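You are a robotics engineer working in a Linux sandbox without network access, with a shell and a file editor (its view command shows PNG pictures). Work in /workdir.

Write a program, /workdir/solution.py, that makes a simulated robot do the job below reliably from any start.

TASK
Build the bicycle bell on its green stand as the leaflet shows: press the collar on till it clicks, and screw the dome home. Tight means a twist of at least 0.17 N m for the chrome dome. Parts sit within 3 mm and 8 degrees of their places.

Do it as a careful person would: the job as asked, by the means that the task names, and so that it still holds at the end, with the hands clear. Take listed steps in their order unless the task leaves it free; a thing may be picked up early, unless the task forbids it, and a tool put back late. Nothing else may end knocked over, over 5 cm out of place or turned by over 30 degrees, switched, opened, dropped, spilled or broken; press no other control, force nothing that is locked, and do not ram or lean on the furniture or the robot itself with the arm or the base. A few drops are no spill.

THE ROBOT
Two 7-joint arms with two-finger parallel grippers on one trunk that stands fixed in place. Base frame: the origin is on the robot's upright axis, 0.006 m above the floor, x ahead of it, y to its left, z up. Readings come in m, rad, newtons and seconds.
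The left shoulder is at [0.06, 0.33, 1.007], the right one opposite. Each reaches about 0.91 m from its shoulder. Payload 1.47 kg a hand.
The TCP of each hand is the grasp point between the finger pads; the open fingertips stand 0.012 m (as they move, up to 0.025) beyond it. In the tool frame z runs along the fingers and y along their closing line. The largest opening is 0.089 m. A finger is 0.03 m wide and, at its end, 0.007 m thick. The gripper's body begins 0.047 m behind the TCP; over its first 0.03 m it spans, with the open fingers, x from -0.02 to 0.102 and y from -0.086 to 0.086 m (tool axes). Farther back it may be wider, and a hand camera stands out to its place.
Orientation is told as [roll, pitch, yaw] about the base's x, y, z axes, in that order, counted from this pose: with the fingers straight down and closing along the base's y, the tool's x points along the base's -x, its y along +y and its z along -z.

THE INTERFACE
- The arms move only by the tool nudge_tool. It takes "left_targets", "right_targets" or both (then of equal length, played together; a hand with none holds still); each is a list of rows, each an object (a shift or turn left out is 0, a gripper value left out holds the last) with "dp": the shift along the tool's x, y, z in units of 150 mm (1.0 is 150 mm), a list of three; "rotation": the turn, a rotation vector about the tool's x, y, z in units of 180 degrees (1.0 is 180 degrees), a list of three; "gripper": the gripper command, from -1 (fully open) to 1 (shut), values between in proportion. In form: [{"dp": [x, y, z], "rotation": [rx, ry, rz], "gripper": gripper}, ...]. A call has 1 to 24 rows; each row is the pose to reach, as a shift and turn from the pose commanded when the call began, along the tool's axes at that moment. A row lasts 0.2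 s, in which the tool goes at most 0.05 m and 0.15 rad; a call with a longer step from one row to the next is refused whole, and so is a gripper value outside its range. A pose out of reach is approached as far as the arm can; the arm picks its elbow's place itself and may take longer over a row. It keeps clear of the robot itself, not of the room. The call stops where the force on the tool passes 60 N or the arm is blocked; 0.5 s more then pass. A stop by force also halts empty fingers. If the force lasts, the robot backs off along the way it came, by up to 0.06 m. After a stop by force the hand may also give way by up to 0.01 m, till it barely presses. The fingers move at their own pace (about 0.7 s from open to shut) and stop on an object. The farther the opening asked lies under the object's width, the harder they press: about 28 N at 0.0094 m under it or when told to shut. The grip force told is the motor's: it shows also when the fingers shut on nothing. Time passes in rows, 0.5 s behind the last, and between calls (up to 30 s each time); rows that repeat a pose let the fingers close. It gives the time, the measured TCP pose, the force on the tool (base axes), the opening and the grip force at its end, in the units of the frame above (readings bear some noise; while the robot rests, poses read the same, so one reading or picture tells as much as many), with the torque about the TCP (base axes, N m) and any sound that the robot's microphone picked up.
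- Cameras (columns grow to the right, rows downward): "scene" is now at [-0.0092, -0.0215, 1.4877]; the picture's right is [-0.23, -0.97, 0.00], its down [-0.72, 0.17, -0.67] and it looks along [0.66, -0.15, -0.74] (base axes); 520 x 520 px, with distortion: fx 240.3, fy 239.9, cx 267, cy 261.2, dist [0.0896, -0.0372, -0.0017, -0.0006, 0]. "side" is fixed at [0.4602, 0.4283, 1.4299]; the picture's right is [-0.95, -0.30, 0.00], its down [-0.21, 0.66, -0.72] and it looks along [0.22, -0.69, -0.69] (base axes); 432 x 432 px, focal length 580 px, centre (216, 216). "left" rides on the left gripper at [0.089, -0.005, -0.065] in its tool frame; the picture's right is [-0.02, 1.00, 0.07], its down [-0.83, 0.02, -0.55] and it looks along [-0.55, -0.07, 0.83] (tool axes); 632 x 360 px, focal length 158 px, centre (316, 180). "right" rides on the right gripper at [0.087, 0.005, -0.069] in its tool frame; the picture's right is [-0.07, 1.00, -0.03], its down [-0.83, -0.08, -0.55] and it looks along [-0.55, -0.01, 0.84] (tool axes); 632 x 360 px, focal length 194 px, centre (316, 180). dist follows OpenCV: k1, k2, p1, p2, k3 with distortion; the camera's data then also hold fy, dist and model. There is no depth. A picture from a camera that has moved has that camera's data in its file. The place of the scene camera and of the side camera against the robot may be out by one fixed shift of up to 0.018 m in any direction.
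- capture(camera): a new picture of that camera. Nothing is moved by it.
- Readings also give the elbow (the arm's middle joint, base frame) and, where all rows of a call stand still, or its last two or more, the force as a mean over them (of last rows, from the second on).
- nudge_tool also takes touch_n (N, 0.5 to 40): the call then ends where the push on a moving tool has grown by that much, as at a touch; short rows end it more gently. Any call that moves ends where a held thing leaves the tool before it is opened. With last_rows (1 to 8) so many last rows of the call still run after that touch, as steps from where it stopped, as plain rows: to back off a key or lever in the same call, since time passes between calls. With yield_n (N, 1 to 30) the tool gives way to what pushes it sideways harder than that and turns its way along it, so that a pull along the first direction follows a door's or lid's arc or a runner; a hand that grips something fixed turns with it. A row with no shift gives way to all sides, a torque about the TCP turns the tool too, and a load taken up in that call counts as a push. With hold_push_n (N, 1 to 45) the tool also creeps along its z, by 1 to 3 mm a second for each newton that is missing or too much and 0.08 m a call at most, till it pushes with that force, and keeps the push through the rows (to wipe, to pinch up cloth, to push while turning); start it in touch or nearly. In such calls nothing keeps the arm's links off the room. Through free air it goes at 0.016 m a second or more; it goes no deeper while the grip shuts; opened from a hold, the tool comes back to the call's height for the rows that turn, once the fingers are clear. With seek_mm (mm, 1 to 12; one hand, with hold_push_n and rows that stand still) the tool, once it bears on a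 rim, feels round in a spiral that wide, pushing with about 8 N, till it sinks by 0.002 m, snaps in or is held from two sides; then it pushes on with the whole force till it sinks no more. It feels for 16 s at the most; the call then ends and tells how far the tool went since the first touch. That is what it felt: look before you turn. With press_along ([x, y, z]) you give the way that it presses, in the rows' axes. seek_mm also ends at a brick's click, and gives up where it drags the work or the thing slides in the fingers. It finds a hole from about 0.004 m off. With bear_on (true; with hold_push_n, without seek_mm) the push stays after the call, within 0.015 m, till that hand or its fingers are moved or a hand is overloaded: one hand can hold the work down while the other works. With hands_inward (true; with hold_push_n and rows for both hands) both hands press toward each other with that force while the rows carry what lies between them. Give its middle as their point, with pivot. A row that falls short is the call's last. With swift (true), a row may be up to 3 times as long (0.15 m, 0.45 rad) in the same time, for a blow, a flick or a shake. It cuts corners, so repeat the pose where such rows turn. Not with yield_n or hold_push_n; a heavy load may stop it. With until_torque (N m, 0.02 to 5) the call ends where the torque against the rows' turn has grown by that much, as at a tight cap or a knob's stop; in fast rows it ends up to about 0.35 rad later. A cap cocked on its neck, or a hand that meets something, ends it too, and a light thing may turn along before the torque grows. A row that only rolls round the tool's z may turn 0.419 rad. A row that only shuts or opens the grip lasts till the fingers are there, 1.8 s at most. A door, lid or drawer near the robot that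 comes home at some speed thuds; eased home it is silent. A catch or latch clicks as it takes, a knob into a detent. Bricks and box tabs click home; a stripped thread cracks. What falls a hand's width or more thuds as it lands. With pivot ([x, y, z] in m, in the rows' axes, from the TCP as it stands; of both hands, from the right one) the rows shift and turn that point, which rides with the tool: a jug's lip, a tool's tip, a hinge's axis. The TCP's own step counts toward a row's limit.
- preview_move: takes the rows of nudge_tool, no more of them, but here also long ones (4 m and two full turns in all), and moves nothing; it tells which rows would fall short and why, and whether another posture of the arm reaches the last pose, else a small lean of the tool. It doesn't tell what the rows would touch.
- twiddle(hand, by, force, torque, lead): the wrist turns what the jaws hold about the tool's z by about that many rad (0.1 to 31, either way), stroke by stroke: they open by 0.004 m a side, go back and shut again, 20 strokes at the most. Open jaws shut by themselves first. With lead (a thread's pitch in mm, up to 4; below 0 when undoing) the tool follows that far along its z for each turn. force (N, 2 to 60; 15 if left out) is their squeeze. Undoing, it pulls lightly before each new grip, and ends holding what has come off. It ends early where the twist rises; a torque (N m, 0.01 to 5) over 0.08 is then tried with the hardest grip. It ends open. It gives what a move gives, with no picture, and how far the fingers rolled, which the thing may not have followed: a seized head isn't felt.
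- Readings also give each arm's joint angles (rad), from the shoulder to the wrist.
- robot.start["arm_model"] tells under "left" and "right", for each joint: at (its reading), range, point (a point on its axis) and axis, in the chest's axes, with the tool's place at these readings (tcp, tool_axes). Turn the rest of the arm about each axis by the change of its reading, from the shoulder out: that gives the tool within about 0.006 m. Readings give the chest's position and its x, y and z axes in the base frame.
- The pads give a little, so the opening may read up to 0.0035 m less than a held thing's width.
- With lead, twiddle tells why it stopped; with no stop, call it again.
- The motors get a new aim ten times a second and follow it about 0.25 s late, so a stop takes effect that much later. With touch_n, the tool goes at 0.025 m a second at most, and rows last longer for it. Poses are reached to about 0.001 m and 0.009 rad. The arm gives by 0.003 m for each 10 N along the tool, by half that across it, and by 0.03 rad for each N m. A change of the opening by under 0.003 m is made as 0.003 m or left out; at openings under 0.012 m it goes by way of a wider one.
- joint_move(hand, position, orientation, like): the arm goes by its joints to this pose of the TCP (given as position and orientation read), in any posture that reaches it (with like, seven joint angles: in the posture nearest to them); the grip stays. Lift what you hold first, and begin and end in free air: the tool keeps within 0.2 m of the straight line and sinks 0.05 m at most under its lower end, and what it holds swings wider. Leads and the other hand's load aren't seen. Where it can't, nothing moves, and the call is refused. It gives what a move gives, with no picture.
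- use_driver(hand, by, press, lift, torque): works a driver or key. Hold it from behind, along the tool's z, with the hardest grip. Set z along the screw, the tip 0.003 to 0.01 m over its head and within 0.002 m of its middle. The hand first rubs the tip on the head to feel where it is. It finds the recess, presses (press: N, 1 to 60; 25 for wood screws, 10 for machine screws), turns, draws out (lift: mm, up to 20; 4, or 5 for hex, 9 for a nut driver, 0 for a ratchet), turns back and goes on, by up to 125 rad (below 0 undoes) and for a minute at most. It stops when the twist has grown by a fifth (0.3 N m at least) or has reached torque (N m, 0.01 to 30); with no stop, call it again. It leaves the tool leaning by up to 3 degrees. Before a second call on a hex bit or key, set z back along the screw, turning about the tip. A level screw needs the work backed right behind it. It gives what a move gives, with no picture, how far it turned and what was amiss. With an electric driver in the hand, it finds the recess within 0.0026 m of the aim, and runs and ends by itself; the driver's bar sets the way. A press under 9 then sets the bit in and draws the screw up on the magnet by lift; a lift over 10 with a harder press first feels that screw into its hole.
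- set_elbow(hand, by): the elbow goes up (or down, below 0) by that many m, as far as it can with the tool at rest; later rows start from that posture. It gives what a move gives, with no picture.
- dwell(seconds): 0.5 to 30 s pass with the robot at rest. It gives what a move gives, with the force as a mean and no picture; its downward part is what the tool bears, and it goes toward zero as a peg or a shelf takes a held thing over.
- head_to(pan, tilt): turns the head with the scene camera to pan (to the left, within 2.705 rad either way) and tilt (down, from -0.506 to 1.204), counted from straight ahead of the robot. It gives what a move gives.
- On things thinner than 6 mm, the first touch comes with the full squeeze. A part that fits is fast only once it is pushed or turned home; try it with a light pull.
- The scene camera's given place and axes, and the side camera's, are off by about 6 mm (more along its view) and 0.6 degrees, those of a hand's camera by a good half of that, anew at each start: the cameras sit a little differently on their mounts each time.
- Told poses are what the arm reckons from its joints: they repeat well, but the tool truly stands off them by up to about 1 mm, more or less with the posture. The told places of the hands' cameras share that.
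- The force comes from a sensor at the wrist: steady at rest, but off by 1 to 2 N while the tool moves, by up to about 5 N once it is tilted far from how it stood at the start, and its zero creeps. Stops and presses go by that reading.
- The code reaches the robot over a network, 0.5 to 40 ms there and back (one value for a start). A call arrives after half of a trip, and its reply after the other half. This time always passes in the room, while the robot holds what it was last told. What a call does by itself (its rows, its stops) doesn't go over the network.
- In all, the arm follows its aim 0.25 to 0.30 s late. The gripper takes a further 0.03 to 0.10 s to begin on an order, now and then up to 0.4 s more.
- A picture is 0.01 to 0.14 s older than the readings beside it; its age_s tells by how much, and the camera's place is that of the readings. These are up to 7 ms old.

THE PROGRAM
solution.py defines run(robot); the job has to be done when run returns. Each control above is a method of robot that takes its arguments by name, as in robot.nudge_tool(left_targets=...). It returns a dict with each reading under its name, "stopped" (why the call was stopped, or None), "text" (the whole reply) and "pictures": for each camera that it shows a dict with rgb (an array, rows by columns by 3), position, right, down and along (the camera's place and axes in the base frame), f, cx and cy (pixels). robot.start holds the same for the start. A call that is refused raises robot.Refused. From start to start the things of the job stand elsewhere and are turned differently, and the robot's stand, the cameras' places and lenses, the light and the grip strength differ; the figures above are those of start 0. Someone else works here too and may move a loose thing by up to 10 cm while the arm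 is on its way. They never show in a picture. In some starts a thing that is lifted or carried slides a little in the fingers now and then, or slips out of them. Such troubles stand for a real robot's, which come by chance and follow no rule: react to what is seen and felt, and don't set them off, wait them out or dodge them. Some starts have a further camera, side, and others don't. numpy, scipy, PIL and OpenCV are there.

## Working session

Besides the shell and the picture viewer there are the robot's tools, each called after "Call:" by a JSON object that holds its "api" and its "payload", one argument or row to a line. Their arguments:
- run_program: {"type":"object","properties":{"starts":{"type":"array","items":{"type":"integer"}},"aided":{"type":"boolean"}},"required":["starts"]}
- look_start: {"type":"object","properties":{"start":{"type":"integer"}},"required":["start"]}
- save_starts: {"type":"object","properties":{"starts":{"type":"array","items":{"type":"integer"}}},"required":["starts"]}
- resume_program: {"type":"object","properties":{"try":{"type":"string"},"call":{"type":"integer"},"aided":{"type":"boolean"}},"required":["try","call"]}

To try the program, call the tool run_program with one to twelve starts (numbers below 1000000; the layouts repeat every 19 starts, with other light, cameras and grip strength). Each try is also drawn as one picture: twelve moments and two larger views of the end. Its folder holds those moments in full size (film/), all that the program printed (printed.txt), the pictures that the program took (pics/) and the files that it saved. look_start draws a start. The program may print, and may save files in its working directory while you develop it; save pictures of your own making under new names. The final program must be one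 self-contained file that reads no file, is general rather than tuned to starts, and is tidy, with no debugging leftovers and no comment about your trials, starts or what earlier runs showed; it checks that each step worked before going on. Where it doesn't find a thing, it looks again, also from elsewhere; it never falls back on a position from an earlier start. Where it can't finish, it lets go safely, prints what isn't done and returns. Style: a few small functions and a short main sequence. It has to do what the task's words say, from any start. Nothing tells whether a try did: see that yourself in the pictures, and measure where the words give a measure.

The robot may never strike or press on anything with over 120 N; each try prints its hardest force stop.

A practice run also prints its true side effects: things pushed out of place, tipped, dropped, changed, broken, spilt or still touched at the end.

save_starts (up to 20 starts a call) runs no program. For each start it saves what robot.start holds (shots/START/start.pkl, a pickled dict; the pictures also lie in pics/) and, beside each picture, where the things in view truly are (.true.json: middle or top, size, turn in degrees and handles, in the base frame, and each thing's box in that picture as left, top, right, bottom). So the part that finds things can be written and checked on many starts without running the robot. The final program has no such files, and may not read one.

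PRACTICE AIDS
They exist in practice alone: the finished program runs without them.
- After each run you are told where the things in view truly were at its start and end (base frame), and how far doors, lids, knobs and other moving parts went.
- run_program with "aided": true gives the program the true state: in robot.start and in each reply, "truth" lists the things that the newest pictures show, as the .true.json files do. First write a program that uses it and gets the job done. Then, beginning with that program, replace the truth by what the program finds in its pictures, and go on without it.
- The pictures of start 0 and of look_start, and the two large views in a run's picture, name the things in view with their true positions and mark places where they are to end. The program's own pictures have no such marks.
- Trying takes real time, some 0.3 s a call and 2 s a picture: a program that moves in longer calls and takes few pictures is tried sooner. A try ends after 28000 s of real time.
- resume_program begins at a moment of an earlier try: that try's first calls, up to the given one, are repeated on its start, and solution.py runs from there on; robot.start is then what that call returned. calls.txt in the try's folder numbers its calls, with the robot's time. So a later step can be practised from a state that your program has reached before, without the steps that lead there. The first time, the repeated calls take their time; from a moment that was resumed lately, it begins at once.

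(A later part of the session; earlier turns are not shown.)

```bash
cd /workdir && cat x3.py; echo ------; cat x4.py; echo -----; cat x5.py; echo -----; cat x6.py; cat ut.py; nproc; free -g
```

```text
NAMES={'lever':'thumb lever','spring':'lever spring','cog':'cog','spinner':'spinner','ring':'striker ring','collar':'collar','dome':'chrome dome'}
def true_pose(bench,part):
    L=DEV['truth'][NAMES[part.name]]
    t=min(L,key=lambda t:t['centre'][2]-.01*t['centre'][1])
    R=turn(z=(t['yaw']+(35.8 if part.name=='lever' else 0))*DEG)
    return shift(*1000*np.array(t['centre'])-apply(R,part.shape.middle))@R
def grips(part,holds,tilts,offsets):
    for (frame,width),tilt,offset,flip in itertools.product(holds,tilts,offsets,(np.pi,0)):
        yield inv(frame@turn(y=tilt*DEG)@turn(z=flip)@DOWN@shift(offset,0,2-fingertip(width))),width
def plan(bench,part):
    best=None
    for hand in bench.hands:
        for n,(grip,width) in enumerate(grips(part,part.holds[:1],[0],[0])):
            if not hand.reaches(shift(z=part.entry+8)@bench.pose@part.seat@inv(grip),2): continue
            for t in part.turns():
                pose=part.pose@t@inv(grip)
                if hand.reaches(pose,4):
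                    room=gap(hand_shape(round(width+12)),pose,bench.things(part),5)
                    room2=gap(hand_shape(round(width+12)),shift(z=10)@pose,bench.things(part),12)
                    c=-room-.3*room2+n+.2*abs(hand.wrist(pose)[1])
                    if room>.5 and(best is None or c<best[0]): best=(c,hand,grip,width,pose,room)
    return best
def pick(bench,part):
    part.pose=true_pose(bench,part)
    V=bench.inspect(part.middle())
    p0=part.pose
    part.pose=fit_pose(V,part.shape,part.pose,[3,3,.7,.01,.01,5] if part.name!='dome' else [3,3,3,20,20,.01],(8,6,5,4,3,2,2),bench.things(part)[1:])
    say(part.name,'fit',at(part.pose)-at(p0),at(inv(bench.pose)@part.pose),[round(v.agreement(part.shape,part.pose),2) for v in V])
    c,hand,grip,width,pose,room=plan(bench,part)
    say('plan',hand.side,room,np.array(hand.wrist(pose)))
    bench.move(hand,shift(z=35)@pose);hand.set_jaws(width+12);hand.look()
    hand.glide(shift(z=12)@pose,step=8);hand.lower(pose,(7,3,0));hand.look()
    say('at',at(inv(pose)@hand.pose),hand.force)
    hand.set_jaws(0);hand.load=part;hand.grip=inv(hand.pose)@pose@grip;hand.grip[1,3]=grip[1,3]
    hand.look();say('closed',hand.opening,width,hand.force,hand.reply[hand.side+'_gripper_force'])
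    hand.glide(shift(z=35)@hand.pose,step=5);hand.look();say('lifted',hand.opening,hand.force)
    return hand,grip,width
def put(bench,hand,part,grip,width):
    goal=bench.pose@part.seat@inv(grip)
    bench.move(hand,shift(z=part.entry+25)@goal);hand.look()
    hand.glide(shift(z=part.entry+4)@goal,step=8);v=hand.look()
    new=fit_pose([v],bench.stand,bench.pose,[1,1,.1,.01,.01,1],(4,3,2,2),[(part.shape,v.tool@hand.grip)]+bench.things()[3:])
    say('stand',at(new)-at(bench.pose),(heading(new)-heading(bench.pose))/DEG,v.agreement(bench.stand,new));bench.pose=new
    pv=shift(*apply(hand.grip,at(part.holds[0][0])*(part.name=='lever',0,1)))
    def place(c): return [v.tool@pv@nudge(c)@inv(pv)@hand.grip]
    c=fit([(v,part.shape,())],place,[.5,.3,.5,.5,2,.5],(4,3,2,2))
    say('in hand',c,v.agreement(part.shape,place(c)[0]))
    g=inv(v.tool)@place(c)[0]
    goal=shift(*at(bench.pose@part.seat)-at(goal@g))@goal
    hand.trim(shift(z=part.entry+2)@goal);hand.look()
    touched=hand.lower(part.entry+4)
    say('lowered',touched,at(hand.pose)-at(goal),hand.force);hand.look();say('rest',at(hand.pose)-at(goal),hand.force)
    hand.set_jaws(width+5);hand.load=None;part.pose=bench.pose@part.seat;hand.look()
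    hand.glide(shift(z=40)@hand.pose,step=8);hand.look()
    say([(t['centre'],t['tilt'],t['yaw'],t['foot_top_z']) for t in DEV['truth'][NAMES[part.name]]],at(part.pose))
def run(robot):
    bench=Bench(robot)
    for h in bench.hands: h.unfold()
    b=DEV['truth']['bell base'][0];c=np.array(b['centre'])*1000;c[2]=b['foot_top_z'][0]*1000
    bench.set_kit(shift(*c)@turn(z=b['yaw']*DEG),1.0)
    bench.calibrate()
    say(at(bench.pose),heading(bench.pose)/DEG,bench.size,[(h.mount_error,h.arm_error) for h in bench.hands])
    for p in bench.parts: p.pose=true_pose(bench,p)
    bench.parts[5].pose=None
    for p in bench.parts[:7]:
        hand,grip,width=pick(bench,p);put(bench,hand,p,grip,width)
------

NAMES={'lever':'thumb lever','spring':'lever spring','cog':'cog','spinner':'spinner','ring':'striker ring','collar':'collar','dome':'chrome dome'}
def true_pose(bench,part):
    L=DEV['truth'][NAMES[part.name]]
    t=min(L,key=lambda t:t['centre'][2]-.01*t['centre'][1])
    R=turn(z=(t['yaw']+(35.8 if part.name=='lever' else 0))*DEG)
    return shift(*1000*np.array(t['centre'])-apply(R,part.shape.middle))@R
def grips(part,holds,tilts,offsets):
    for (frame,width),tilt,offset,flip in itertools.product(holds,tilts,offsets,(np.pi,0)):
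        yield inv(frame@turn(y=tilt*DEG)@turn(z=flip)@DOWN@shift(offset,0,2-fingertip(width))),width
def plan(bench,part):
    best=None
    for hand in bench.hands:
        for n,(grip,width) in enumerate(grips(part,part.holds[:1],[0],[0])):
            if not hand.reaches(shift(z=part.entry+8)@bench.pose@part.seat@inv(grip),2): continue
            for t in part.turns():
                pose=part.pose@t@inv(grip)
                if hand.reaches(pose,4):
                    room=gap(hand_shape(round(width+12)),pose,bench.things(part),5)
                    room2=gap(hand_shape(round(width+12)),shift(z=10)@pose,bench.things(part),12)
                    c=-room-.3*room2+n+.2*abs(hand.wrist(pose)[1])
                    if room>.5 and(best is None or c<best[0]): best=(c,hand,grip,width,pose,room)
    return best
def pick(bench,part):
    part.pose=true_pose(bench,part)
    V=bench.inspect(part.middle())
    p0=part.pose
    part.pose=fit_pose(V,part.shape,part.pose,[3,3,.7,.01,.01,5] if part.name!='dome' else [3,3,3,20,20,.01],(8,6,5,4,3,2,2),bench.things(part)[1:])
    say(part.name,'fit',at(part.pose)-at(p0),at(inv(bench.pose)@part.pose),[round(v.agreement(part.shape,part.pose),2) for v in V])
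    c,hand,grip,width,pose,room=plan(bench,part)
    say('plan',hand.side,room,np.array(hand.wrist(pose)))
    bench.move(hand,shift(z=35)@pose);hand.set_jaws(width+12);hand.look()
    hand.glide(shift(z=12)@pose,step=8);hand.lower(pose,(7,3,0));hand.look()
    say('at',at(inv(pose)@hand.pose),hand.force)
    hand.set_jaws(0);hand.load=part;hand.grip=inv(hand.pose)@pose@grip;hand.grip[1,3]=grip[1,3]
    hand.look();say('closed',hand.opening,width,hand.force,hand.reply[hand.side+'_gripper_force'])
    hand.glide(shift(z=35)@hand.pose,step=5);hand.look();say('lifted',hand.opening,hand.force)
    return hand,grip,width
def put(bench,hand,part,grip,width):
    goal=bench.pose@part.seat@inv(grip)
    bench.move(hand,shift(z=part.entry+25)@goal);hand.look()
    hand.glide(shift(z=part.entry+4)@goal,step=8);v=hand.look()
    new=fit_pose([v],bench.stand,bench.pose,[1,1,.1,.01,.01,1],(4,3,2,2),[(part.shape,v.tool@hand.grip)]+bench.things()[3:])
    say('stand',at(new)-at(bench.pose),(heading(new)-heading(bench.pose))/DEG,v.agreement(bench.stand,new));bench.pose=new
    pv=shift(*apply(hand.grip,at(part.holds[0][0])*(part.name=='lever',0,1)))
    def place(c): return [v.tool@pv@nudge(c)@inv(pv)@hand.grip]
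    c=fit([(v,part.shape,())],place,[.5,.3,.5,.5,2,.5],(4,3,2,2))
    say('in hand',c,v.agreement(part.shape,place(c)[0]))
    g=inv(v.tool)@place(c)[0]
    goal=shift(*at(bench.pose@part.seat)-at(goal@g))@goal
    hand.trim(shift(z=part.entry+2)@goal);hand.look()
    touched=hand.lower(part.entry+4)
    say('lowered',touched,at(hand.pose)-at(goal),hand.force);hand.look();say('rest',at(hand.pose)-at(goal),hand.force)
    hand.set_jaws(width+5);hand.load=None;part.pose=bench.pose@part.seat;hand.look()
    hand.glide(shift(z=40)@hand.pose,step=8);hand.look()
    say([(t['centre'],t['tilt'],t['yaw'],t['foot_top_z']) for t in DEV['truth'][NAMES[part.name]]],at(part.pose))

import base64,pickle
def restore(robot):
    d=pickle.loads(base64.b64decode(b'gASVFyEAAAAAAAB9lCiMBXN0YXJ0lH2UKIwHc3RvcHBlZJROjAR0ZXh0lFjWAgAAdDogMC4wCmxlZnRfcG9zaXRpb246IFswLjM4NTUsIDAuMDY5NCwgMS4xMDg0XQpsZWZ0X29yaWVudGF0aW9uOiBbMC4wLCAwLjAsIDAuMF0KbGVmdF9mb3JjZTogWzAuMCwgMC4wLCAwLjBdCmxlZnRfdG9ycXVlOiBbMC4wLCAwLjAsIDAuMF0KbGVmdF9vcGVuaW5nOiAwLjA4ODkKbGVmdF9ncmlwcGVyX2ZvcmNlOiAwLjAKbGVmdF9qb2ludCBhbmdsZXM6IFswLjYzNCwgLTAuMTk5LCAwLjAzNywgMS44NDcsIDAuMDA3LCAxLjQ5NCwgLTIuNDczXQpsZWZ0X2VsYm93OiBbMC4wNTQxLCAwLjMzMiwgMS4zMDQ5XQpyaWdodF9wb3NpdGlvbjogWzAuMzUyMiwgLTAuMjk5NSwgMS4xMDQyXQpyaWdodF9vcmllbnRhdGlvbjogWzAuMCwgMC4wLCAwLjBdCnJpZ2h0X2ZvcmNlOiBbMC4wLCAwLjAsIDAuMF0KcmlnaHRfdG9ycXVlOiBbMC4wLCAwLjAsIDAuMF0KcmlnaHRfb3BlbmluZzogMC4wODg5CnJpZ2h0X2dyaXBwZXJfZm9yY2U6IDAuMApyaWdodF9qb2ludCBhbmdsZXM6IFsxLjA2MywgLTAuODA4LCAtMC41NzQsIDIuMTY4LCAtMC40MDcsIDEuNjg0LCAtMi41NDhdCnJpZ2h0X2VsYm93OiBbLTAuMDAzLCAtMC41MDE5LCAxLjI0MTFdCmNoZXN0IHBvc2l0aW9uOiBbLTAuMCwgMC4wMDAxLCAxLjAwN10KY2hlc3QgYXhlczogW1sxLjAsIC0wLjAwMDIsIDAuMF0sIFswLjAwMDIsIDEuMCwgMC4wXSwgWzAuMCwgMC4wLCAxLjBdXQpoZWFkIHBhbiwgdGlsdDogWy0wLjIxOCwgMC44MDNdlIwBdJRHAAAAAAAAAACMDWxlZnRfcG9zaXRpb26UXZQoRz/YrAgxJul5Rz+xxDLKV6eHRz/xvAGjbi6yZYwQbGVmdF9vcmllbnRhdGlvbpRdlChHAAAAAAAAAABHAAAAAAAAAABHAAAAAAAAAABljApsZWZ0X2ZvcmNllF2UKEcAAAAAAAAAAEcAAAAAAAAAAEcAAAAAAAAAAGWMC2xlZnRfdG9ycXVllF2UKEcAAAAAAAAAAEcAAAAAAAAAAEcAAAAAAAAAAGWMDGxlZnRfb3BlbmluZ5RHP7bCJoCdSVKMEmxlZnRfZ3JpcHBlcl9mb3JjZZRHAAAAAAAAAACMEWxlZnRfam9pbnQgYW5nbGVzlF2UKEc/5Em6XjU/fUe/yXjU/fO2Rkc/ovGp++dsi0c//Y1P3ztkWkc/fKwIMSbpeUc/9+dsi0OVgUfAA8i0OVgQYmWMCmxlZnRfZWxib3eUXZQoRz+rsv7FbVz7Rz/VP3ztkWhzRz/04N7SiM5wZYwOcmlnaHRfcG9zaXRpb26UXZQoRz/WinHeaa1DR7/TKwIMSbpeRz/xqs2eg+QmZYwRcmlnaHRfb3JpZW50YXRpb26UXZQoRwA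AAAAAAAAARwAAAAAAAAAARwAAAAAAAAAAZYwLcmlnaHRfZm9yY2WUXZQoRwAAAAAAAAAARwAAAAAAAAAARwAAAAAAAAAAZYwMcmlnaHRfdG9ycXVllF2UKEcAAAAAAAAAAEcAAAAAAAAAAEcAAAAAAAAAAGWMDXJpZ2h0X29wZW5pbmeURz+2wiaAnUlSjBNyaWdodF9ncmlwcGVyX2ZvcmNllEcAAAAAAAAAAIwScmlnaHRfam9pbnQgYW5nbGVzlF2UKEc/8QIMSbpeNUe/6dsi0OVgQke/4l41P3ztkUdAAVgQYk3S8ke/2gxJul41P0c/+vGp++dsi0fABGJN0vGp/GWMC3JpZ2h0X2VsYm93lF2UKEe/aJN0vGp++ke/4A+QlruYyEc/89uLrHEMs2WMDmNoZXN0IHBvc2l0aW9ulF2UKEeAAAAAAAAAAEc/Gjbi6xxDLUc/8BysCDEm6WWMCmNoZXN0IGF4ZXOUXZQoXZQoRz/wAAAAAAAAR78qNuLrHEMtRwAAAAAAAAAAZV2UKEc/Kjbi6xxDLUc/8AAAAAAAAEcAAAAAAAAAAGVdlChHAAAAAAAAAABHAAAAAAAAAABHP/AAAAAAAABlZYwOaGVhZCBwYW4sIHRpbHSUXZQoR7/L52yLQ5WBRz/psi0OVgQZZYwFdHJ1dGiUXZQofZQojARuYW1llIwLdGh1bWIgbGV2ZXKUjAZjZW50cmWUXZQoRz/jpeNT987ZRz+CbpeNT987Rz/om6XjU/fPZYwEc2l6ZZRdlChHP6gQYk3S8apHP6WBBiTdLxtHP5WBBiTdLxtljAN5YXeUR0BcwAAAAAAAjAR0aWx0lEsAjApmb290X3RvcF96lF2UKEc/6Em6XjU/fUc/6PXCj1wo9mV1fZQoaC+MDGxldmVyIHNwcmluZ5RoMV2UKEc/5iTdLxqfvke/wKPXCj1wpEc/6Jul41P3z2VoM12UKEc/iJN0vGp++kc/iJN0vGp++kc/gGJN0vGp/GVoNUfAWUAAAAAAAGg2SwBoN12UKEc/6HrhR64Ue0c/6LxqfvnbI2V1fZQoaC+MA2NvZ5RoMV2UKEc/48an752yLUe/vXCj1wo9cUc/6Jul41P3z2VoM12UKEc/km6XjU/fO0c/km6XjU/fO0c/hHrhR64Ue2VoNUfAY2AAAAAAAGg2SwBoN12UKEc/6HKwIMSbpkc/6MSbpeNT+GV1fZQoaC+MB3NwaW5uZXKUaDFdlChHP+IcrAgxJulHv7hR64UeuFJHP+ibpeNT989laDNdlChHP6aHKwIMSbpHP4iTdLxqfvpHP5R64UeuFHtlaDVHQGYgAAAAAABoNksAaDddlChHP+hJul41P31HP+jtkWhysCFldX2UKGgvjAxzdHJpa2VyIHJpbmeUaDFdlChHP+KPXCj1wo9Hv9H752yLQ5ZHP+ibpeNT989laDNdlChHP4ysCDEm6XlHP4qfvnbItDlHP3BiTdLxqfxlaDVHwFzAAAAAAABoNksAaDddlChHP+iLQ5WBBiVHP+isCDEm6XlldX2UKGgvjAxzdHJpa2VyIHJpbmeUaDFdlChHP+I9cKPXCj1Hv9UeuFHrhR9HP+ibpeNT989laDNdlChHP4ysCDEm6XlHP4qfvnbItDlHP3BiTdLxqfxlaDVHwFdAAAAAAABoNksAaDddlChHP+iLQ5WBBiVHP+isCDEm6XlldX2UKGgvjAZjb2xsYXKUaDFdlChHP+TtkWhysCFHv9LxqfvnbItHP+iTdLxqfvplaDNdlChHP4iTdLxqfvpHP4aHKwIMSbpHP3ysCDEm6XllaDVHwFlAAAAAAABoNksAaDddlChHP+h64UeuFHtHP+i0OVgQYk5ldX2UKGgvjAtjaHJvbWUgZG9tZZRoMV2UKEc/5T987ZFoc0e/1eNT987ZF0c/6KPXCj1wpGVoM12UKEc/rbItDlYEGUc/rbItDlYEGUc/locrAgxJumVoNUdAVEAAAAAAAGg2SwBoN12UKEc/6Em6XjU/fUc/6P3ztkWhy2V1fZQoaC+MDmJsYWNrIGxvY2sgbnV0lGgxXZQoRz/jrhR64UeuRz+/fO2RaHKwRz/ogxJul41QZWgzXZQoRz+OuFHrhR64Rz+RaHKwIMScRz98rAgxJul5ZWg1R8BYQAAAAAAAaDZLAGg3XZQoRz/oan752yLRRz/oo9cKPXCkZXV9lChoL4wLbG9jayB3YXNoZXKUaDFdlChHP+Odsi0OVgRHP8an752yLQ5HP+iLQ5WBBiVlaDNdlChHP5WBBiTdLxtHP5R64UeuFHtHP2BiTdLxqfxlaDVHwFhAAAAAAABoNksAaDddlChHP+iDEm6XjVBHP+iTdLxqfvpldX2UKGgvjAliZWx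sIGJhc2WUaDFdlChHP+RysCDEm6ZHv8peNT987ZFHP+myLQ5WBBllaDNdlChHP7cKPXCj1wpHP7KwIMSbpeNHP7bItDlYEGJlaDVHwFlAAAAAAABoNksAaDddlChHP+hJul41P31HP+si0OVgQYlldX2UKGgvjAhodWIgY29uZZRoMV2UKEc/5Yk3S8an8Ec/vbItDlYEGUc/6JN0vGp++mVoM12UKEc/l41P3ztkWkc/locrAgxJukc/iJN0vGp++mVoNUfAWEAAAAAAAGg2SwBoN12UKEc/6GJN0vGp/Ec/6MSbpeNT+GV1ZYwIcGljdHVyZXOUfZQojAVzY2VuZZR9lCiMCHBvc2l0aW9ulIwWbnVtcHkuX2NvcmUubXVsdGlhcnJheZSMDF9yZWNvbnN0cnVjdJSTlIwFbnVtcHmUjAduZGFycmF5lJOUSwCFlEMBYpSHlFKUKEsBSwOFlGh4jAVkdHlwZZSTlIwCZjiUiYiHlFKUKEsDjAE8lE5OTkr/////Sv////9LAHSUYolDGJ88LNSa5n2/XkvIBz2blb+bVZ+rrdj3P5R0lGKMBXJpZ2h0lGh3aHpLAIWUaHyHlFKUKEsBSwOFlGiEiUMYxty1hHzQy7/qBDQRNjzvvwAAAAAAAAAAlHSUYowEZG93bpRod2h6SwCFlGh8h5RSlChLAUsDhZRohIlDGD/G3LWEfOa/TRWMSuoExD9L6gQ0ETbmv5R0lGKMBWFsb25nlGh3aHpLAIWUaHyHlFKUKEsBSwOFlGiEiUMYrkfhehSu5T92Tx4Wak3Dvyh+jLlrCee/lHSUYowBZpRHQGtWZmZmZmaMAmN4lEdAb6mZmZmZmowCY3mUR0Bw3MzMzMzNjAJmeZRHQGtWZmZmZmaMBGRpc3SUaHdoeksAhZRofIeUUpQoSwFLBYWUaISJQyhjf9k9eVi4P2q8dJMYBJa/x7q4jQbwRj8tQxzr4jYqPwAAAAAAAAAAlHSUYowFbW9kZWyUjAZyYWRpYWyUjAVhZ2Vfc5RHP6qfvnbItDl1jAVyaWdodJR9lCiMCHBvc2l0aW9ulGh3aHpLAIWUaHyHlFKUKEsBSwOFlGiEiUMYI9v5fmq80D+4HoXrUbjSv/tcbcX+svI/lHSUYowFcmlnaHSUaHdoeksAhZRofIeUUpQoSwFLA4WUaISJQxgTYcPTK2WJP5ZDi2zn++8/rK3YX3ZPnr+UdJRijARkb3dulGh3aHpLAIWUaHyHlFKUKEsBSwOFlGiEiUMYrIvbaABv6z9IUPwYc9dyP7dif9k9eeA/lHSUYowFYWxvbmeUaHdoeksAhZRofIeUUpQoSwFLA4WUaISJQxjysFBrmnfgP7mNBvAWSKC/JCh+jLlr67+UdJRiaJ5HQGhGZmZmZmaMAmN4lEdAc8AAAAAAAIwCY3mUR0BmgAAAAAAAjAVhZ2Vfc5RHP6qfvnbItDl1jARsZWZ0lH2UKIwIcG9zaXRpb26UaHdoeksAhZRofIeUUpQoSwFLA4WUaISJQxg1XrpJDALTP5huEoPAyrE/uB6F61G48j+UdJRijAVyaWdodJRod2h6SwCFlGh8h5RSlChLAUsDhZRohIlDGBBYObTIdq4/AiuHFtnO7z9rK/aX3ZO3P5R0lGKMBGRvd26UaHdoeksAhZRofIeUUpQoSwFLA4WUaISJQxhTBaOSOgHrPzXvOEVHcrm/HcnlP6Tf4D+UdJRijAVhbG9uZ5Rod2h6SwCFlGh8h5RSlChLAUsDhZRohIlDGP32deCcEeE/4JwRpb3Bpz9kzF1LyAfrv5R0lGJonkdAZOzMzMzMzYwCY3iUR0BzwAAAAAAAjAJjeZRHQGaAAAAAAACMBWFnZV9zlEc/pwo9cKPXCnWMBHNpZGWUfZQojAhwb3NpdGlvbpRod2h6SwCFlGh8h5RSlChLAUsDhZRohIlDGK5H4XoUrtM/1QloImx44L/RkVz+Q/r4P5R0lGKMBXJpZ2h0lGh3aHpLAIWUaHyHlFKUKEsBSwOFlGiEiUMYvVKWIY515T+Uh4Va07znvwAAAAAAAAAAlHSUYowEZG93bpRod2h6SwCFlGh8h5RSlChLAUsDhZRohIlDGNv5fmq8dOO/845TdCSX4b/4wmSqYFTiv5R0lGKMBWFsb25nlGh3aHpLAIWUaHyHlFKUKEsBSwOFlGiEiUMYb4EExY8x2z+C4seYu5bYP5f/kH77Ouq/lHSUYmieR0CCjAAAAAAAjAJjeJRHQGsAAAAAAACMAmN5lEdAawAAAAAAAIwFYWdlX3OURz+0euFHrhR7dXWMCWFybV9tb2RlbJR9lChozX2UKIwCYXSUXZQoRz/kR4QjD8+BR7/Jd9lVcUudRz+iw8nuy/sWRz/9jaPCEYf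oRz975M10knkURz/35rpJPIn0R8ADyJ9Aood/ZYwFcmFuZ2WUXZQoXZQoR8AIb0SRKYiQR0AIb0SRKYiQZV2UKEfAADJW/8EV30dAAHnV5KODJ2VdlChHwAhvRJEpiJBHQAhvRJEpiJBlXZQoR7+qzu4PPLPlR0AJRbwBo24vZV2UKEfACG9EkSmIkEdACG9EkSmIkGVdlChHv/qHaews5GVHQAjagElme19lXZQoR8AIb0SRKYiQR0AIb0SRKYiQZWWMBXBvaW50lF2UKF2UKEc/rrhR64UeuEc/1R64UeuFH0cAAAAAAAAAAGVdlChHP664UeuFHrhHP9UeuFHrhR9HAAAAAAAAAABlXZQoRz+LPQfIS13MRz/XULDye7L/Rz/SYXwb2lEaZV2UKEc/q3F1jiGWU0c/1URnOB19v0c/0wvg3tKIzmVdlChHP9Tbi6xxDLNHP73MY/FBIFxHP9ZML4N7SiNlXZQoRz/U24uscQyzRz+9zGPxQSBcRz/WTC+De0ojZV2UKEc/2KwIMSbpeUc/sb2lEZzgdkc/0BVMmF8G92VljARheGlzlF2UKF2UKEcAAAAAAAAAAEcAAAAAAAAAAEe/8AAAAAAAAGVdlChHP+Lye7L+xW1HP+nJ7sv7FbVHAAAAAAAAAABlXZQoRz/EY/FBIFvAR7+987ZFocrBR7/vXp4bCJoCZV2UKEc/49v0h/y5JEc/6RdY4hllLEc/fX2/SH/LkmVdlChHv+kG9pRGc4JHP+PJHRTjvNNHP7PQfIS13MZlXZQoRz/j2K2rn1WbRz/pGc4HX2/SRz9AYk3S8an8ZV2UKEc/Gjbi6xxDLUe/RvAGjbi6x0c/8AAAAAAAAGVljAZzbGlkZXOUXZQoiYmJiYmJiWWMA3RjcJRdlChHP9isCDEm6XlHP7HEMspXp4dHP7n752yLQ5ZljAl0b29sX2F4ZXOUXZQoXZQoR7/wAAAAAAAARz86NuLrHEMtRz8aNuLrHEMtZV2UKEc/Ojbi6xxDLUc/8AAAAAAAAEc/RvAGjbi6x2VdlChHvxo24uscQy1HP0bwBo24usdHv/AAAAAAAABlZXVorH2UKGoSAQAAXZQoRz/xA88s+V1PR7/p3UQTVUdaR7/iXQ+lj3EiR0ABVruYx+KCR7/aDHOryUcGRz/69NFjNIK/R8AEYT0xubZwZWoUAQAAXZQoXZQoR8AIb0SRKYiQR0AIb0SRKYiQZV2UKEfAADJW/8EV30dAAHnV5KODJ2VdlChHwAhvRJEpiJBHQAhvRJEpiJBlXZQoR7+qzu4PPLPlR0AJRbwBo24vZV2UKEfACG9EkSmIkEdACG9EkSmIkGVdlChHv/qHaews5GVHQAjagElme19lXZQoR8AIb0SRKYiQR0AIb0SRKYiQZWVqHQEAAF2UKF2UKEc/rrhR64UeuEe/1R64UeuFH0cAAAAAAAAAAGVdlChHP664UeuFHrhHv9UeuFHrhR9HAAAAAAAAAABlXZQoR7+l9v0h/y5JR7/gfIS13MY/Rz/J6D5CWu5jZV2UKEe/ajbi6xxDLUe/4BOpKjBVMkc/zf2K2rn1WmVdlChHP9KAnUlRgqpHv9XgDRtxdY5HP9YFvAGjbi9lXZQoRz/SgJ1JUYKqR7/V4A0bcXWORz/WBbwBo24vZV2UKEc/1opx3mmtQ0e/0ye7L+xW1kc/z6D5CWu5jGVlaiYBAABdlChdlChHAAAAAAAAAABHAAAAAAAAAABHP/AAAAAAAABlXZQoR7/r987ZFocrRz/fGPxQSBbwRwAAAAAAAAAAZV2UKEe/1nuy/sVtXUe/5DiGWUr08Uc/5hsImgJ1JWVdlChHv+GnhsImgJ1HP+eLrHEMspZHP9kgW8AaNuNlXZQoRz/qVtXPqs2fRz/hzTWoWHk+Rz+9NahYeT3ZZV2UKEe/4eqzZ6D5CUc/6oPkJa7mMke/Sjbi6xxDLWVdlChHP0o24uscQy1Hvzo24uscQy1Hv/AAAAAAAABlZWovAQAAXZQoiYmJiYmJiWVqMQEAAF2UKEc/1owVTJhfB0e/0ye7L+xW1kc/uOinHeaa1GVqMwEAAF2UKF2UKEe/8AAAAAAAAEe/Gjbi6xxDLUe/Sjbi6xxDLWVdlChHvxo24uscQy1HP/AAAAAAAABHvzo24uscQy1lXZQoRz9KNuLrHEMtR786NuLrHEMtR7/wAAAAAAAAZWV1dXWMBmVycm9yc5RdlChod2h6SwCFlGh8h5RSlChLAUsGhZRohIlDMEFtugDzcPC/LlOjfIsj7L9CC7kXoqMjwMykjgfyBIe/kY3FQegw4j/K1MNUotvTv5R0lGJod2h6SwCFlGh8h5RSlChLAUsDhZRohIlDGAwdMcsXlMe/u9zKfjKR1T8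Mv0e6HEzaP5R0lGKGlGh3aHpLAIWUaHyHlFKUKEsBSwaFlGiEiUMwkOUHpfPJ1L/v5Q82r3H9P0lXJr0+HRnA1GNyBOnEwD94Wzrm1zrDvz0NBzOH9cq/lHSUYmh3aHpLAIWUaHyHlFKUKEsBSwOFlGiEiUMY9I2N+G5qxz+1yRCvIovVv6eZLKhSTtq/lHSUYoaUZYwFc3RhbmSUaHdoeksAhZRofIeUUpQoSwFLBEsEhpRohIlDgFSK5xFDTcm/r8NDJ1xe7z9rYFEck7jfPujq4IzIBIRAc3hHJ1xe77/ZDtsRQ03Jvw5BK1CDmc6+Qq0AZeTNacD5RymAjXTBvnR5ZghJD+G+sif7////7z+GYJ1KuriHQAAAAAAAAAAAAAAAAAAAAAAAAAAAAAAAAAAAAAAAAPA/lHSUYowFYm9hcmSUaHdoeksAhZRofIeUUpQoSwFLBEsEhpRohIlDgOAb/PHsOsm/9wlOckhf7z8AAAAAAAAAACbT/Uu7BIRA+AlOckhf77/gG/zx7DrJvwAAAAAAAAAAL6Jc3cTIacAAAAAAAAAAAAAAAAAAAAAAAAAAAAAA8D/+3m2Pd7mHQAAAAAAAAAAAAAAAAAAAAAAAAAAAAAAAAAAAAAAAAPA/lHSUYowEc2l6ZZRodYwGc2NhbGFylJOUaIGMAmY4lImIh5RSlChLA2iFTk5OSv////9K/////0sAdJRiQwguMg19/mTvP5SGlFKUjAVwYXJ0c5RdlChod2h6SwCFlGh8h5RSlChLAUsESwSGlGiEiUOAnVTi8TmD2j9DkOxzBSDtP2L10vC+cMg+7Zr1+RJ8g0CcO+VzBSDtv4mO0PE5g9o/Ooplfu906j6bG+SNCRxpwExxzN13jOU+Sq6HFmmF4L7SevT////vP23TSiRNqYlAAAAAAAAAAAAAAAAAAAAAAAAAAAAAAAAAAAAAAAAA8D+UdJRiaHdoeksAhZRofIeUUpQoSwFLBEsEhpRohIlDgBBUPplWBcm/d0PrAfdh7z928QiiCMbwPlnZwpFseYNAbODvAfdh77/nd6OZVgXJv8DausEfy+Y+33ZG/2sbacCKUoP3T+nsPu96nbLEcey+MUzm////7z+QmnMI4LiJQAAAAAAAAAAAAAAAAAAAAAAAAAAAAAAAAAAAAAAAAPA/lHSUYmh3aHpLAIWUaHyHlFKUKEsBSwRLBIaUaISJQ4DKqP6f333Jv1zzFljmW+8/2rmlcRrb5z7jWALSQO+DQIqKG1jmW++/RbUnoN99yb/qIC2t6obYPl7+C35tcWvAXHfEl9LE4D5XRG4xiO/kvgTC9P///+8/H4aiCwipiUAAAAAAAAAAAAAAAAAAAAAAAAAAAAAAAAAAAAAAAADwP5R0lGJod2h6SwCFlGh8h5RSlChLAUsESwSGlGiEiUOAAMX5bNA2yb96ECJVfV/vP6e0XsCEW+E+YzyDiS0FhECO0yZVfV/vv9VR8mzQNsm/+pZIHQFixL4EQrl1qsZpwERY16EiOqm+179Y+GsF4r4B4/r////vP25DMe3hqIlAAAAAAAAAAAAAAAAAAAAAAAAAAAAAAAAAAAAAAAAA8D+UdJRiaHdoeksAhZRofIeUUpQoSwFLBEsEhpRohIlDgOCKsfkaN8m/6ut2lnlf7z86VtBn98XlPgSE+CYgIIRAHA98lnlf7790Z8z5GjfJv2iEKZalYNA+wMyrXaTSZ8AP7hSCkaLYPjs1+nTHu+O+eIv3////7z8F0KPuqRqKQAAAAAAAAAAAAAAAAAAAAAAAAAAAAAAAAAAAAAAAAPA/lHSUYmh3aHpLAIWUaHyHlFKUKEsBSwRLBIaUaISJQ4BUiucRQ03Jv6/DQydcXu8/a2BRHJO43z69tzptGuqDQHN4RydcXu+/2Q7bEUNNyb8OQStQg5nOvp63V14732vA+UcpgI10wb50eWYISQ/hvrIn+////+8/l1dx1JAaikAAAAAAAAAAAAAAAAAAAAAAAAAAAAAAAAAAAAAAAADwP5R0lGJod2h6SwCFlGh8h5RSlChLAUsESwSGlGiEiUOAfneTrY9nyL999vLxuWnvP1u+Q7Es4Gi+fQaHfMxphEBp9vLxuWnvv+13k62PZ8i/7cqI7/sidL4w4LJ9jXdywC7O5zWAI3a+iTdmbqe9YD7d///////vP5CAOyTj4odAAAAAAAAAAAAAAAAAAAAAAAAAAAAAAAAAAAAAAAAA8D+UdJRiaHdoeksAhZRofIeUUpQoSwFLBEsEhpRohIlDgHdTqGcLBsQ/XOQvlCSb778AAAAAAAAAAAAAAAAAwIRAXOQvlCSb7z93U6hnCwbEPwAAAAAAAAAAAAAAAABgdcAAAAAAAAAAAAAAAAAAAAAAAAAAAAA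A8D+VcbROgbeHQAAAAAAAAAAAAAAAAAAAAAAAAAAAAAAAAAAAAAAAAPA/lHSUYmV1Lg=='))
< truncated lines 129-232 >
...8/rK3YX3ZPnr+UdJRijARkb3dulGh3aHpLAIWUaHyHlFKUKEsBSwOFlGiEiUMYrIvbaABv6z9IUPwYc9dyP7dif9k9eeA/lHSUYowFYWxvbmeUaHdoeksAhZRofIeUUpQoSwFLA4WUaISJQxjysFBrmnfgP7mNBvAWSKC/JCh+jLlr67+UdJRiaJ5HQGhGZmZmZmaMAmN4lEdAc8AAAAAAAIwCY3mUR0BmgAAAAAAAjAVhZ2Vfc5RHP6qfvnbItDl1jARsZWZ0lH2UKIwIcG9zaXRpb26UaHdoeksAhZRofIeUUpQoSwFLA4WUaISJQxg1XrpJDALTP5huEoPAyrE/uB6F61G48j+UdJRijAVyaWdodJRod2h6SwCFlGh8h5RSlChLAUsDhZRohIlDGBBYObTIdq4/AiuHFtnO7z9rK/aX3ZO3P5R0lGKMBGRvd26UaHdoeksAhZRofIeUUpQoSwFLA4WUaISJQxhTBaOSOgHrPzXvOEVHcrm/HcnlP6Tf4D+UdJRijAVhbG9uZ5Rod2h6SwCFlGh8h5RSlChLAUsDhZRohIlDGP32deCcEeE/4JwRpb3Bpz9kzF1LyAfrv5R0lGJonkdAZOzMzMzMzYwCY3iUR0BzwAAAAAAAjAJjeZRHQGaAAAAAAACMBWFnZV9zlEc/pwo9cKPXCnWMBHNpZGWUfZQojAhwb3NpdGlvbpRod2h6SwCFlGh8h5RSlChLAUsDhZRohIlDGK5H4XoUrtM/1QloImx44L/RkVz+Q/r4P5R0lGKMBXJpZ2h0lGh3aHpLAIWUaHyHlFKUKEsBSwOFlGiEiUMYvVKWIY515T+Uh4Va07znvwAAAAAAAAAAlHSUYowEZG93bpRod2h6SwCFlGh8h5RSlChLAUsDhZRohIlDGNv5fmq8dOO/845TdCSX4b/4wmSqYFTiv5R0lGKMBWFsb25nlGh3aHpLAIWUaHyHlFKUKEsBSwOFlGiEiUMYb4EExY8x2z+C4seYu5bYP5f/kH77Ouq/lHSUYmieR0CCjAAAAAAAjAJjeJRHQGsAAAAAAACMAmN5lEdAawAAAAAAAIwFYWdlX3OURz+0euFHrhR7dXWMCWFybV9tb2RlbJR9lChozX2UKIwCYXSUXZQoRz/kR4QjD8+BR7/Jd9lVcUudRz+iw8nuy/sWRz/9jaPCEYfoRz975M10knkURz/35rpJPIn0R8ADyJ9Aood/ZYwFcmFuZ2WUXZQoXZQoR8AIb0SRKYiQR0AIb0SRKYiQZV2UKEfAADJW/8EV30dAAHnV5KODJ2VdlChHwAhvRJEpiJBHQAhvRJEpiJBlXZQoR7+qzu4PPLPlR0AJRbwBo24vZV2UKEfACG9EkSmIkEdACG9EkSmIkGVdlChHv/qHaews5GVHQAjagElme19lXZQoR8AIb0SRKYiQR0AIb0SRKYiQZWWMBXBvaW50lF2UKF2UKEc/rrhR64UeuEc/1R64UeuFH0cAAAAAAAAAAGVdlChHP664UeuFHrhHP9UeuFHrhR9HAAAAAAAAAABlXZQoRz+LPQfIS13MRz/XULDye7L/Rz/SYXwb2lEaZV2UKEc/q3F1jiGWU0c/1URnOB19v0c/0wvg3tKIzmVdlChHP9Tbi6xxDLNHP73MY/FBIFxHP9ZML4N7SiNlXZQoRz/U24uscQyzRz+9zGPxQSBcRz/WTC+De0ojZV2UKEc/2KwIMSbpeUc/sb2lEZzgdkc/0BVMmF8G92VljARheGlzlF2UKF2UKEcAAAAAAAAAAEcAAAAAAAAAAEe/8AAAAAAAAGVdlChHP+Lye7L+xW1HP+nJ7sv7FbVHAAAAAAAAAABlXZQoRz/EY/FBIFvAR7+987ZFocrBR7/vXp4bCJoCZV2UKEc/49v0h/y5JEc/6RdY4hllLEc/fX2/SH/LkmVdlChHv+kG9pRGc4JHP+PJHRTjvNNHP7PQfIS13MZlXZQoRz/j2K2rn1WbRz/pGc4HX2/SRz9AYk3S8an8ZV2UKEc/Gjbi6xxDLUe/RvAGjbi6x0c/8AAAAAAAAGVljAZzbGlkZXOUXZQoiYmJiYmJiWWMA3RjcJRdlChHP9isCDEm6XlHP7HEMspXp4dHP7n752yLQ5ZljAl0b29sX2F4ZXOUXZQoXZQoR7/wAAAAAAAARz86NuLrHEMtRz8aNuLrHEMtZV2UKEc/Ojbi6xxDLUc/8AAAAAAAAEc/RvAGjbi6x2VdlChHvxo24uscQy1HP0bwBo24usdHv/AAAAAAAABlZXVorH2UKGoSAQAAXZ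QoRz/xA88s+V1PR7/p3UQTVUdaR7/iXQ+lj3EiR0ABVruYx+KCR7/aDHOryUcGRz/69NFjNIK/R8AEYT0xubZwZWoUAQAAXZQoXZQoR8AIb0SRKYiQR0AIb0SRKYiQZV2UKEfAADJW/8EV30dAAHnV5KODJ2VdlChHwAhvRJEpiJBHQAhvRJEpiJBlXZQoR7+qzu4PPLPlR0AJRbwBo24vZV2UKEfACG9EkSmIkEdACG9EkSmIkGVdlChHv/qHaews5GVHQAjagElme19lXZQoR8AIb0SRKYiQR0AIb0SRKYiQZWVqHQEAAF2UKF2UKEc/rrhR64UeuEe/1R64UeuFH0cAAAAAAAAAAGVdlChHP664UeuFHrhHv9UeuFHrhR9HAAAAAAAAAABlXZQoR7+l9v0h/y5JR7/gfIS13MY/Rz/J6D5CWu5jZV2UKEe/ajbi6xxDLUe/4BOpKjBVMkc/zf2K2rn1WmVdlChHP9KAnUlRgqpHv9XgDRtxdY5HP9YFvAGjbi9lXZQoRz/SgJ1JUYKqR7/V4A0bcXWORz/WBbwBo24vZV2UKEc/1opx3mmtQ0e/0ye7L+xW1kc/z6D5CWu5jGVlaiYBAABdlChdlChHAAAAAAAAAABHAAAAAAAAAABHP/AAAAAAAABlXZQoR7/r987ZFocrRz/fGPxQSBbwRwAAAAAAAAAAZV2UKEe/1nuy/sVtXUe/5DiGWUr08Uc/5hsImgJ1JWVdlChHv+GnhsImgJ1HP+eLrHEMspZHP9kgW8AaNuNlXZQoRz/qVtXPqs2fRz/hzTWoWHk+Rz+9NahYeT3ZZV2UKEe/4eqzZ6D5CUc/6oPkJa7mMke/Sjbi6xxDLWVdlChHP0o24uscQy1Hvzo24uscQy1Hv/AAAAAAAABlZWovAQAAXZQoiYmJiYmJiWVqMQEAAF2UKEc/1owVTJhfB0e/0ye7L+xW1kc/uOinHeaa1GVqMwEAAF2UKF2UKEe/8AAAAAAAAEe/Gjbi6xxDLUe/Sjbi6xxDLWVdlChHvxo24uscQy1HP/AAAAAAAABHvzo24uscQy1lXZQoRz9KNuLrHEMtR786NuLrHEMtR7/wAAAAAAAAZWV1dXWMBmVycm9yc5RdlChod2h6SwCFlGh8h5RSlChLAUsGhZRohIlDMEFtugDzcPC/LlOjfIsj7L9CC7kXoqMjwMykjgfyBIe/kY3FQegw4j/K1MNUotvTv5R0lGJod2h6SwCFlGh8h5RSlChLAUsDhZRohIlDGAwdMcsXlMe/u9zKfjKR1T8Mv0e6HEzaP5R0lGKGlGh3aHpLAIWUaHyHlFKUKEsBSwaFlGiEiUMwkOUHpfPJ1L/v5Q82r3H9P0lXJr0+HRnA1GNyBOnEwD94Wzrm1zrDvz0NBzOH9cq/lHSUYmh3aHpLAIWUaHyHlFKUKEsBSwOFlGiEiUMY9I2N+G5qxz+1yRCvIovVv6eZLKhSTtq/lHSUYoaUZYwFc3RhbmSUaHdoeksAhZRofIeUUpQoSwFLBEsEhpRohIlDgFSK5xFDTcm/r8NDJ1xe7z9rYFEck7jfPujq4IzIBIRAc3hHJ1xe77/ZDtsRQ03Jvw5BK1CDmc6+Qq0AZeTNacD5RymAjXTBvnR5ZghJD+G+sif7////7z+GYJ1KuriHQAAAAAAAAAAAAAAAAAAAAAAAAAAAAAAAAAAAAAAAAPA/lHSUYowFYm9hcmSUaHdoeksAhZRofIeUUpQoSwFLBEsEhpRohIlDgOAb/PHsOsm/9wlOckhf7z8AAAAAAAAAACbT/Uu7BIRA+AlOckhf77/gG/zx7DrJvwAAAAAAAAAAL6Jc3cTIacAAAAAAAAAAAAAAAAAAAAAAAAAAAAAA8D/+3m2Pd7mHQAAAAAAAAAAAAAAAAAAAAAAAAAAAAAAAAAAAAAAAAPA/lHSUYowEc2l6ZZRodYwGc2NhbGFylJOUaIGMAmY4lImIh5RSlChLA2iFTk5OSv////9K/////0sAdJRiQwguMg19/mTvP5SGlFKUjAVwYXJ0c5RdlChod2h6SwCFlGh8h5RSlChLAUsESwSGlGiEiUOAnVTi8TmD2j9DkOxzBSDtP2L10vC+cMg+7Zr1+RJ8g0CcO+VzBSDtv4mO0PE5g9o/Ooplfu906j6bG+SNCRxpwExxzN13jOU+Sq6HFmmF4L7SevT////vP23TSiRNqYlAAAAAAAAAAAAAAAAAAAAAAAAAAAAAAAAAAAAAAAAA8D+UdJRiaHdoeksAhZRofIeUUpQoSwFLBEsEhpRohIlDgBBUPplWBcm/d0PrAfdh7z928QiiCMbwPlnZwpFseYNAbODvAfdh77/nd6OZVgXJv8DausEfy+Y+33ZG/2sbacCKUoP3T+nsPu96nb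LEcey+MUzm////7z+QmnMI4LiJQAAAAAAAAAAAAAAAAAAAAAAAAAAAAAAAAAAAAAAAAPA/lHSUYmh3aHpLAIWUaHyHlFKUKEsBSwRLBIaUaISJQ4DKqP6f333Jv1zzFljmW+8/2rmlcRrb5z7jWALSQO+DQIqKG1jmW++/RbUnoN99yb/qIC2t6obYPl7+C35tcWvAXHfEl9LE4D5XRG4xiO/kvgTC9P///+8/H4aiCwipiUAAAAAAAAAAAAAAAAAAAAAAAAAAAAAAAAAAAAAAAADwP5R0lGJod2h6SwCFlGh8h5RSlChLAUsESwSGlGiEiUOAAMX5bNA2yb96ECJVfV/vP6e0XsCEW+E+YzyDiS0FhECO0yZVfV/vv9VR8mzQNsm/+pZIHQFixL4EQrl1qsZpwERY16EiOqm+179Y+GsF4r4B4/r////vP25DMe3hqIlAAAAAAAAAAAAAAAAAAAAAAAAAAAAAAAAAAAAAAAAA8D+UdJRiaHdoeksAhZRofIeUUpQoSwFLBEsEhpRohIlDgOCKsfkaN8m/6ut2lnlf7z86VtBn98XlPgSE+CYgIIRAHA98lnlf7790Z8z5GjfJv2iEKZalYNA+wMyrXaTSZ8AP7hSCkaLYPjs1+nTHu+O+eIv3////7z8F0KPuqRqKQAAAAAAAAAAAAAAAAAAAAAAAAAAAAAAAAAAAAAAAAPA/lHSUYmh3aHpLAIWUaHyHlFKUKEsBSwRLBIaUaISJQ4BUiucRQ03Jv6/DQydcXu8/a2BRHJO43z69tzptGuqDQHN4RydcXu+/2Q7bEUNNyb8OQStQg5nOvp63V14732vA+UcpgI10wb50eWYISQ/hvrIn+////+8/l1dx1JAaikAAAAAAAAAAAAAAAAAAAAAAAAAAAAAAAAAAAAAAAADwP5R0lGJod2h6SwCFlGh8h5RSlChLAUsESwSGlGiEiUOAVIrnEUNNyb+vw0MnXF7vP2tgURyTuN8+XqEju8kEhEBzeEcnXF7vv9kO2xFDTcm/DkErUIOZzr5VcCes5s1pwPlHKYCNdMG+dHlmCEkP4b6yJ/v////vP4Yk2uaQGopAAAAAAAAAAAAAAAAAAAAAAAAAAAAAAAAAAAAAAAAA8D+UdJRiaHdoeksAhZRofIeUUpQoSwFLBEsEhpRogYwCZjiUiYiHlFKUKEsDaIVOTk5K/////0r/////SwB0lGKJQ4CTUJzwSRPEP1kYk+rGgO+/rlULO/AwtL9nwPnNdbyEQP91bvkumu8/e2JJdnznwz9PoonWnGaXPyDlS9Z4VHXAUHRK0Or0hL/n516xldu0v8U1zYJV5O8/qamDQcizh0AAAAAAAAAAAAAAAAAAAAAAAAAAAAAAAAAAAAAAAADwP5R0lGJldS4='))
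    robot.start=d['start'];b=Bench(robot);b.set_kit(d['stand'],d['size']);b.board_pose=d['board']
    for h,e in zip(b.hands,d['errors']): h.mount_error,h.arm_error=e;h.rest()
    for p,T in zip(b.parts,d['parts']): p.pose=T
    return b

def tr(*ns): return [(n[-4:],t['centre'],t['yaw'],t['tilt']) for n in ns for t in DEV['truth'].get(n,[])]
def run(robot):
    bench=restore(robot);hand=bench.hands[1];k=bench.size;part=bench.parts[7]
    grip,width=next(grips(part,part.holds[:1],[0],[0]))
    goal=bench.pose@part.seat@turn(z=98*DEG)@inv(grip)
    def st(t): say(t,at(hand.pose)-at(goal),turn_of(hand.pose@inv(goal))/DEG,hand.force,hand.torque,hand.opening)
    z=at(hand.pose)[2]-at(goal)[2]
    for i in range(24):
        ok=hand.play([shift(z=z-1.5)@goal@turn(z=a) for a in np.linspace(0,np.pi/2,14)[1:]],until_torque=.06)
        st('turned');z=at(hand.pose)[2]-at(goal)[2]
        if i%3==0 or not ok: hand.look();say(tr('chrome dome','bell base','thumb lever'),DEV['truth']['chrome dome'][0]['foot_top_z'],hand.force,hand.torque)
        hand.set_jaws(width+8);hand.glide(shift(z=z+1.5)@goal);hand.feel(shift(z=z)@goal);hand.set_jaws(0)
        if not ok: break
    st('again')
    for f in (1,15):
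      hand.play([hand.pose]*8,hold_push_n=f,yield_n=2);st('push')
      for t in (.1,.1,.1):
        hand.play([hand.pose@turn(z=a) for a in np.linspace(0,.15,11)[1:]],until_torque=t);st('tight')
        hand.look();say(tr('chrome dome','bell base','thumb lever'),hand.force,hand.torque)
        if abs(hand.torque[2])>.25: break
    for i in range(1): hand.play([hand.pose]*10,hold_push_n=1,yield_n=1.5);st('eased')
    hand.set_jaws(width+8);hand.glide(shift(z=50)@hand.pose);hand.look()
-----

NAMES={'lever':'thumb lever','spring':'lever spring','cog':'cog','spinner':'spinner','ring':'striker ring','collar':'collar','dome':'chrome dome'}
def true_pose(bench,part):
    L=DEV['truth'][NAMES[part.name]]
    t=min(L,key=lambda t:t['centre'][2]-.01*t['centre'][1])
    R=turn(z=(t['yaw']+(35.8 if part.name=='lever' else 0))*DEG)
    return shift(*1000*np.array(t['centre'])-apply(R,part.shape.middle))@R
def overview(bench):
    for hand in bench.hands:
        for share in (1,.3):
            hand.glide(shift(620,share*hand.shoulder[1],1060)@turn(y=-35*DEG)@turn(z=np.pi)@DOWN);hand.look()
        hand.glide(hand.home)
def survey(bench):
    for x in (210,0,-190): bench.inspect(apply(bench.board_pose,(x,-20,0)),220)
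def run(robot):
    bench=Bench(robot)
    for h in bench.hands: h.unfold()
    overview(bench)
    b=DEV['truth']['bell base'][0];c=np.array(b['centre'])*1000;c[2]=b['foot_top_z'][0]*1000
    bench.set_kit(shift(*c)@turn(z=b['yaw']*DEG),b['size'][2]/.09)
    bench.calibrate()
    say(at(bench.pose),heading(bench.pose)/DEG,bench.size,[(h.mount_error,h.arm_error) for h in bench.hands])
    survey(bench)
    for p in bench.parts: p.pose=true_pose(bench,p)
    for p in sorted(bench.parts[:5]+bench.parts[6:],key=lambda p:-p.pose[1,3]):
        n=len(LOG)
        try: bench.inspect(p.middle(),count=3)
        except Trouble as e: say(p.name,e)
        for l in LOG[n:]: l['tag']=p.name
    for n in ('leaflet','hub cone','bicycle bell board'):
        t=DEV['truth'][n][0];say(n,apply(inv(bench.pose),1000*np.array(t['centre'])),t['yaw']-heading(bench.pose)/DEG,t['size'])
import pickle,numpy as np,cv2,glob
np.set_printoptions(precision=4,suppress=True,linewidth=160)
def load(n,f='log.pkl'):
    return pickle.load(open(sorted(glob.glob(f'runs/{int(n):03d}_*'))[0]+'/'+f,'rb'))
def grid(ims,n,fn='v/a.png'):
    ims=[np.ascontiguousarray(i) for i in ims]
    while len(ims)%n: ims.append(ims[0]*0)
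    cv2.imwrite(fn, np.vstack([np.hstack(ims[i:i+n]) for i in range(0,len(ims),n)])[:,:,::-1])
def proj(pic,P):
    d=(np.asarray(P)-pic['position'])@np.array([pic['right'],pic['down'],pic['along']]).T
    return np.stack([pic['cx']+pic['f']*d[...,0]/d[...,2]-.5,pic['cy']+pic['f']*d[...,1]/d[...,2]-.5],-1)
def zoom(pic,P,half,n=400,up=(0,0,1)):
    P=np.asarray(P,float);z=P-pic['position'];z/=np.linalg.norm(z)
    x=np.cross(z,up)
    if np.linalg.norm(x)<.2: x=np.cross(z,pic['down'])
    x/=np.linalg.norm(x);y=np.cross(z,x)
    g=np.linspace(-half,half,n)
    uv=proj(pic,P+g[None,:,None]*x+g[:,None,None]*y).astype(np.float32)
    return cv2.remap(pic['rgb'],uv[...,0],uv[...,1],cv2.INTER_CUBIC)
def label(im,t):
    im=np.ascontiguousarray(im);cv2.putText(im,str(t),(3,14),0,.5,(255,255,0),1);return im
2
               total        used        free      shared  buff/cache   available
Mem:               3           0           3           0           0           3
Swap:              0           0           0
```

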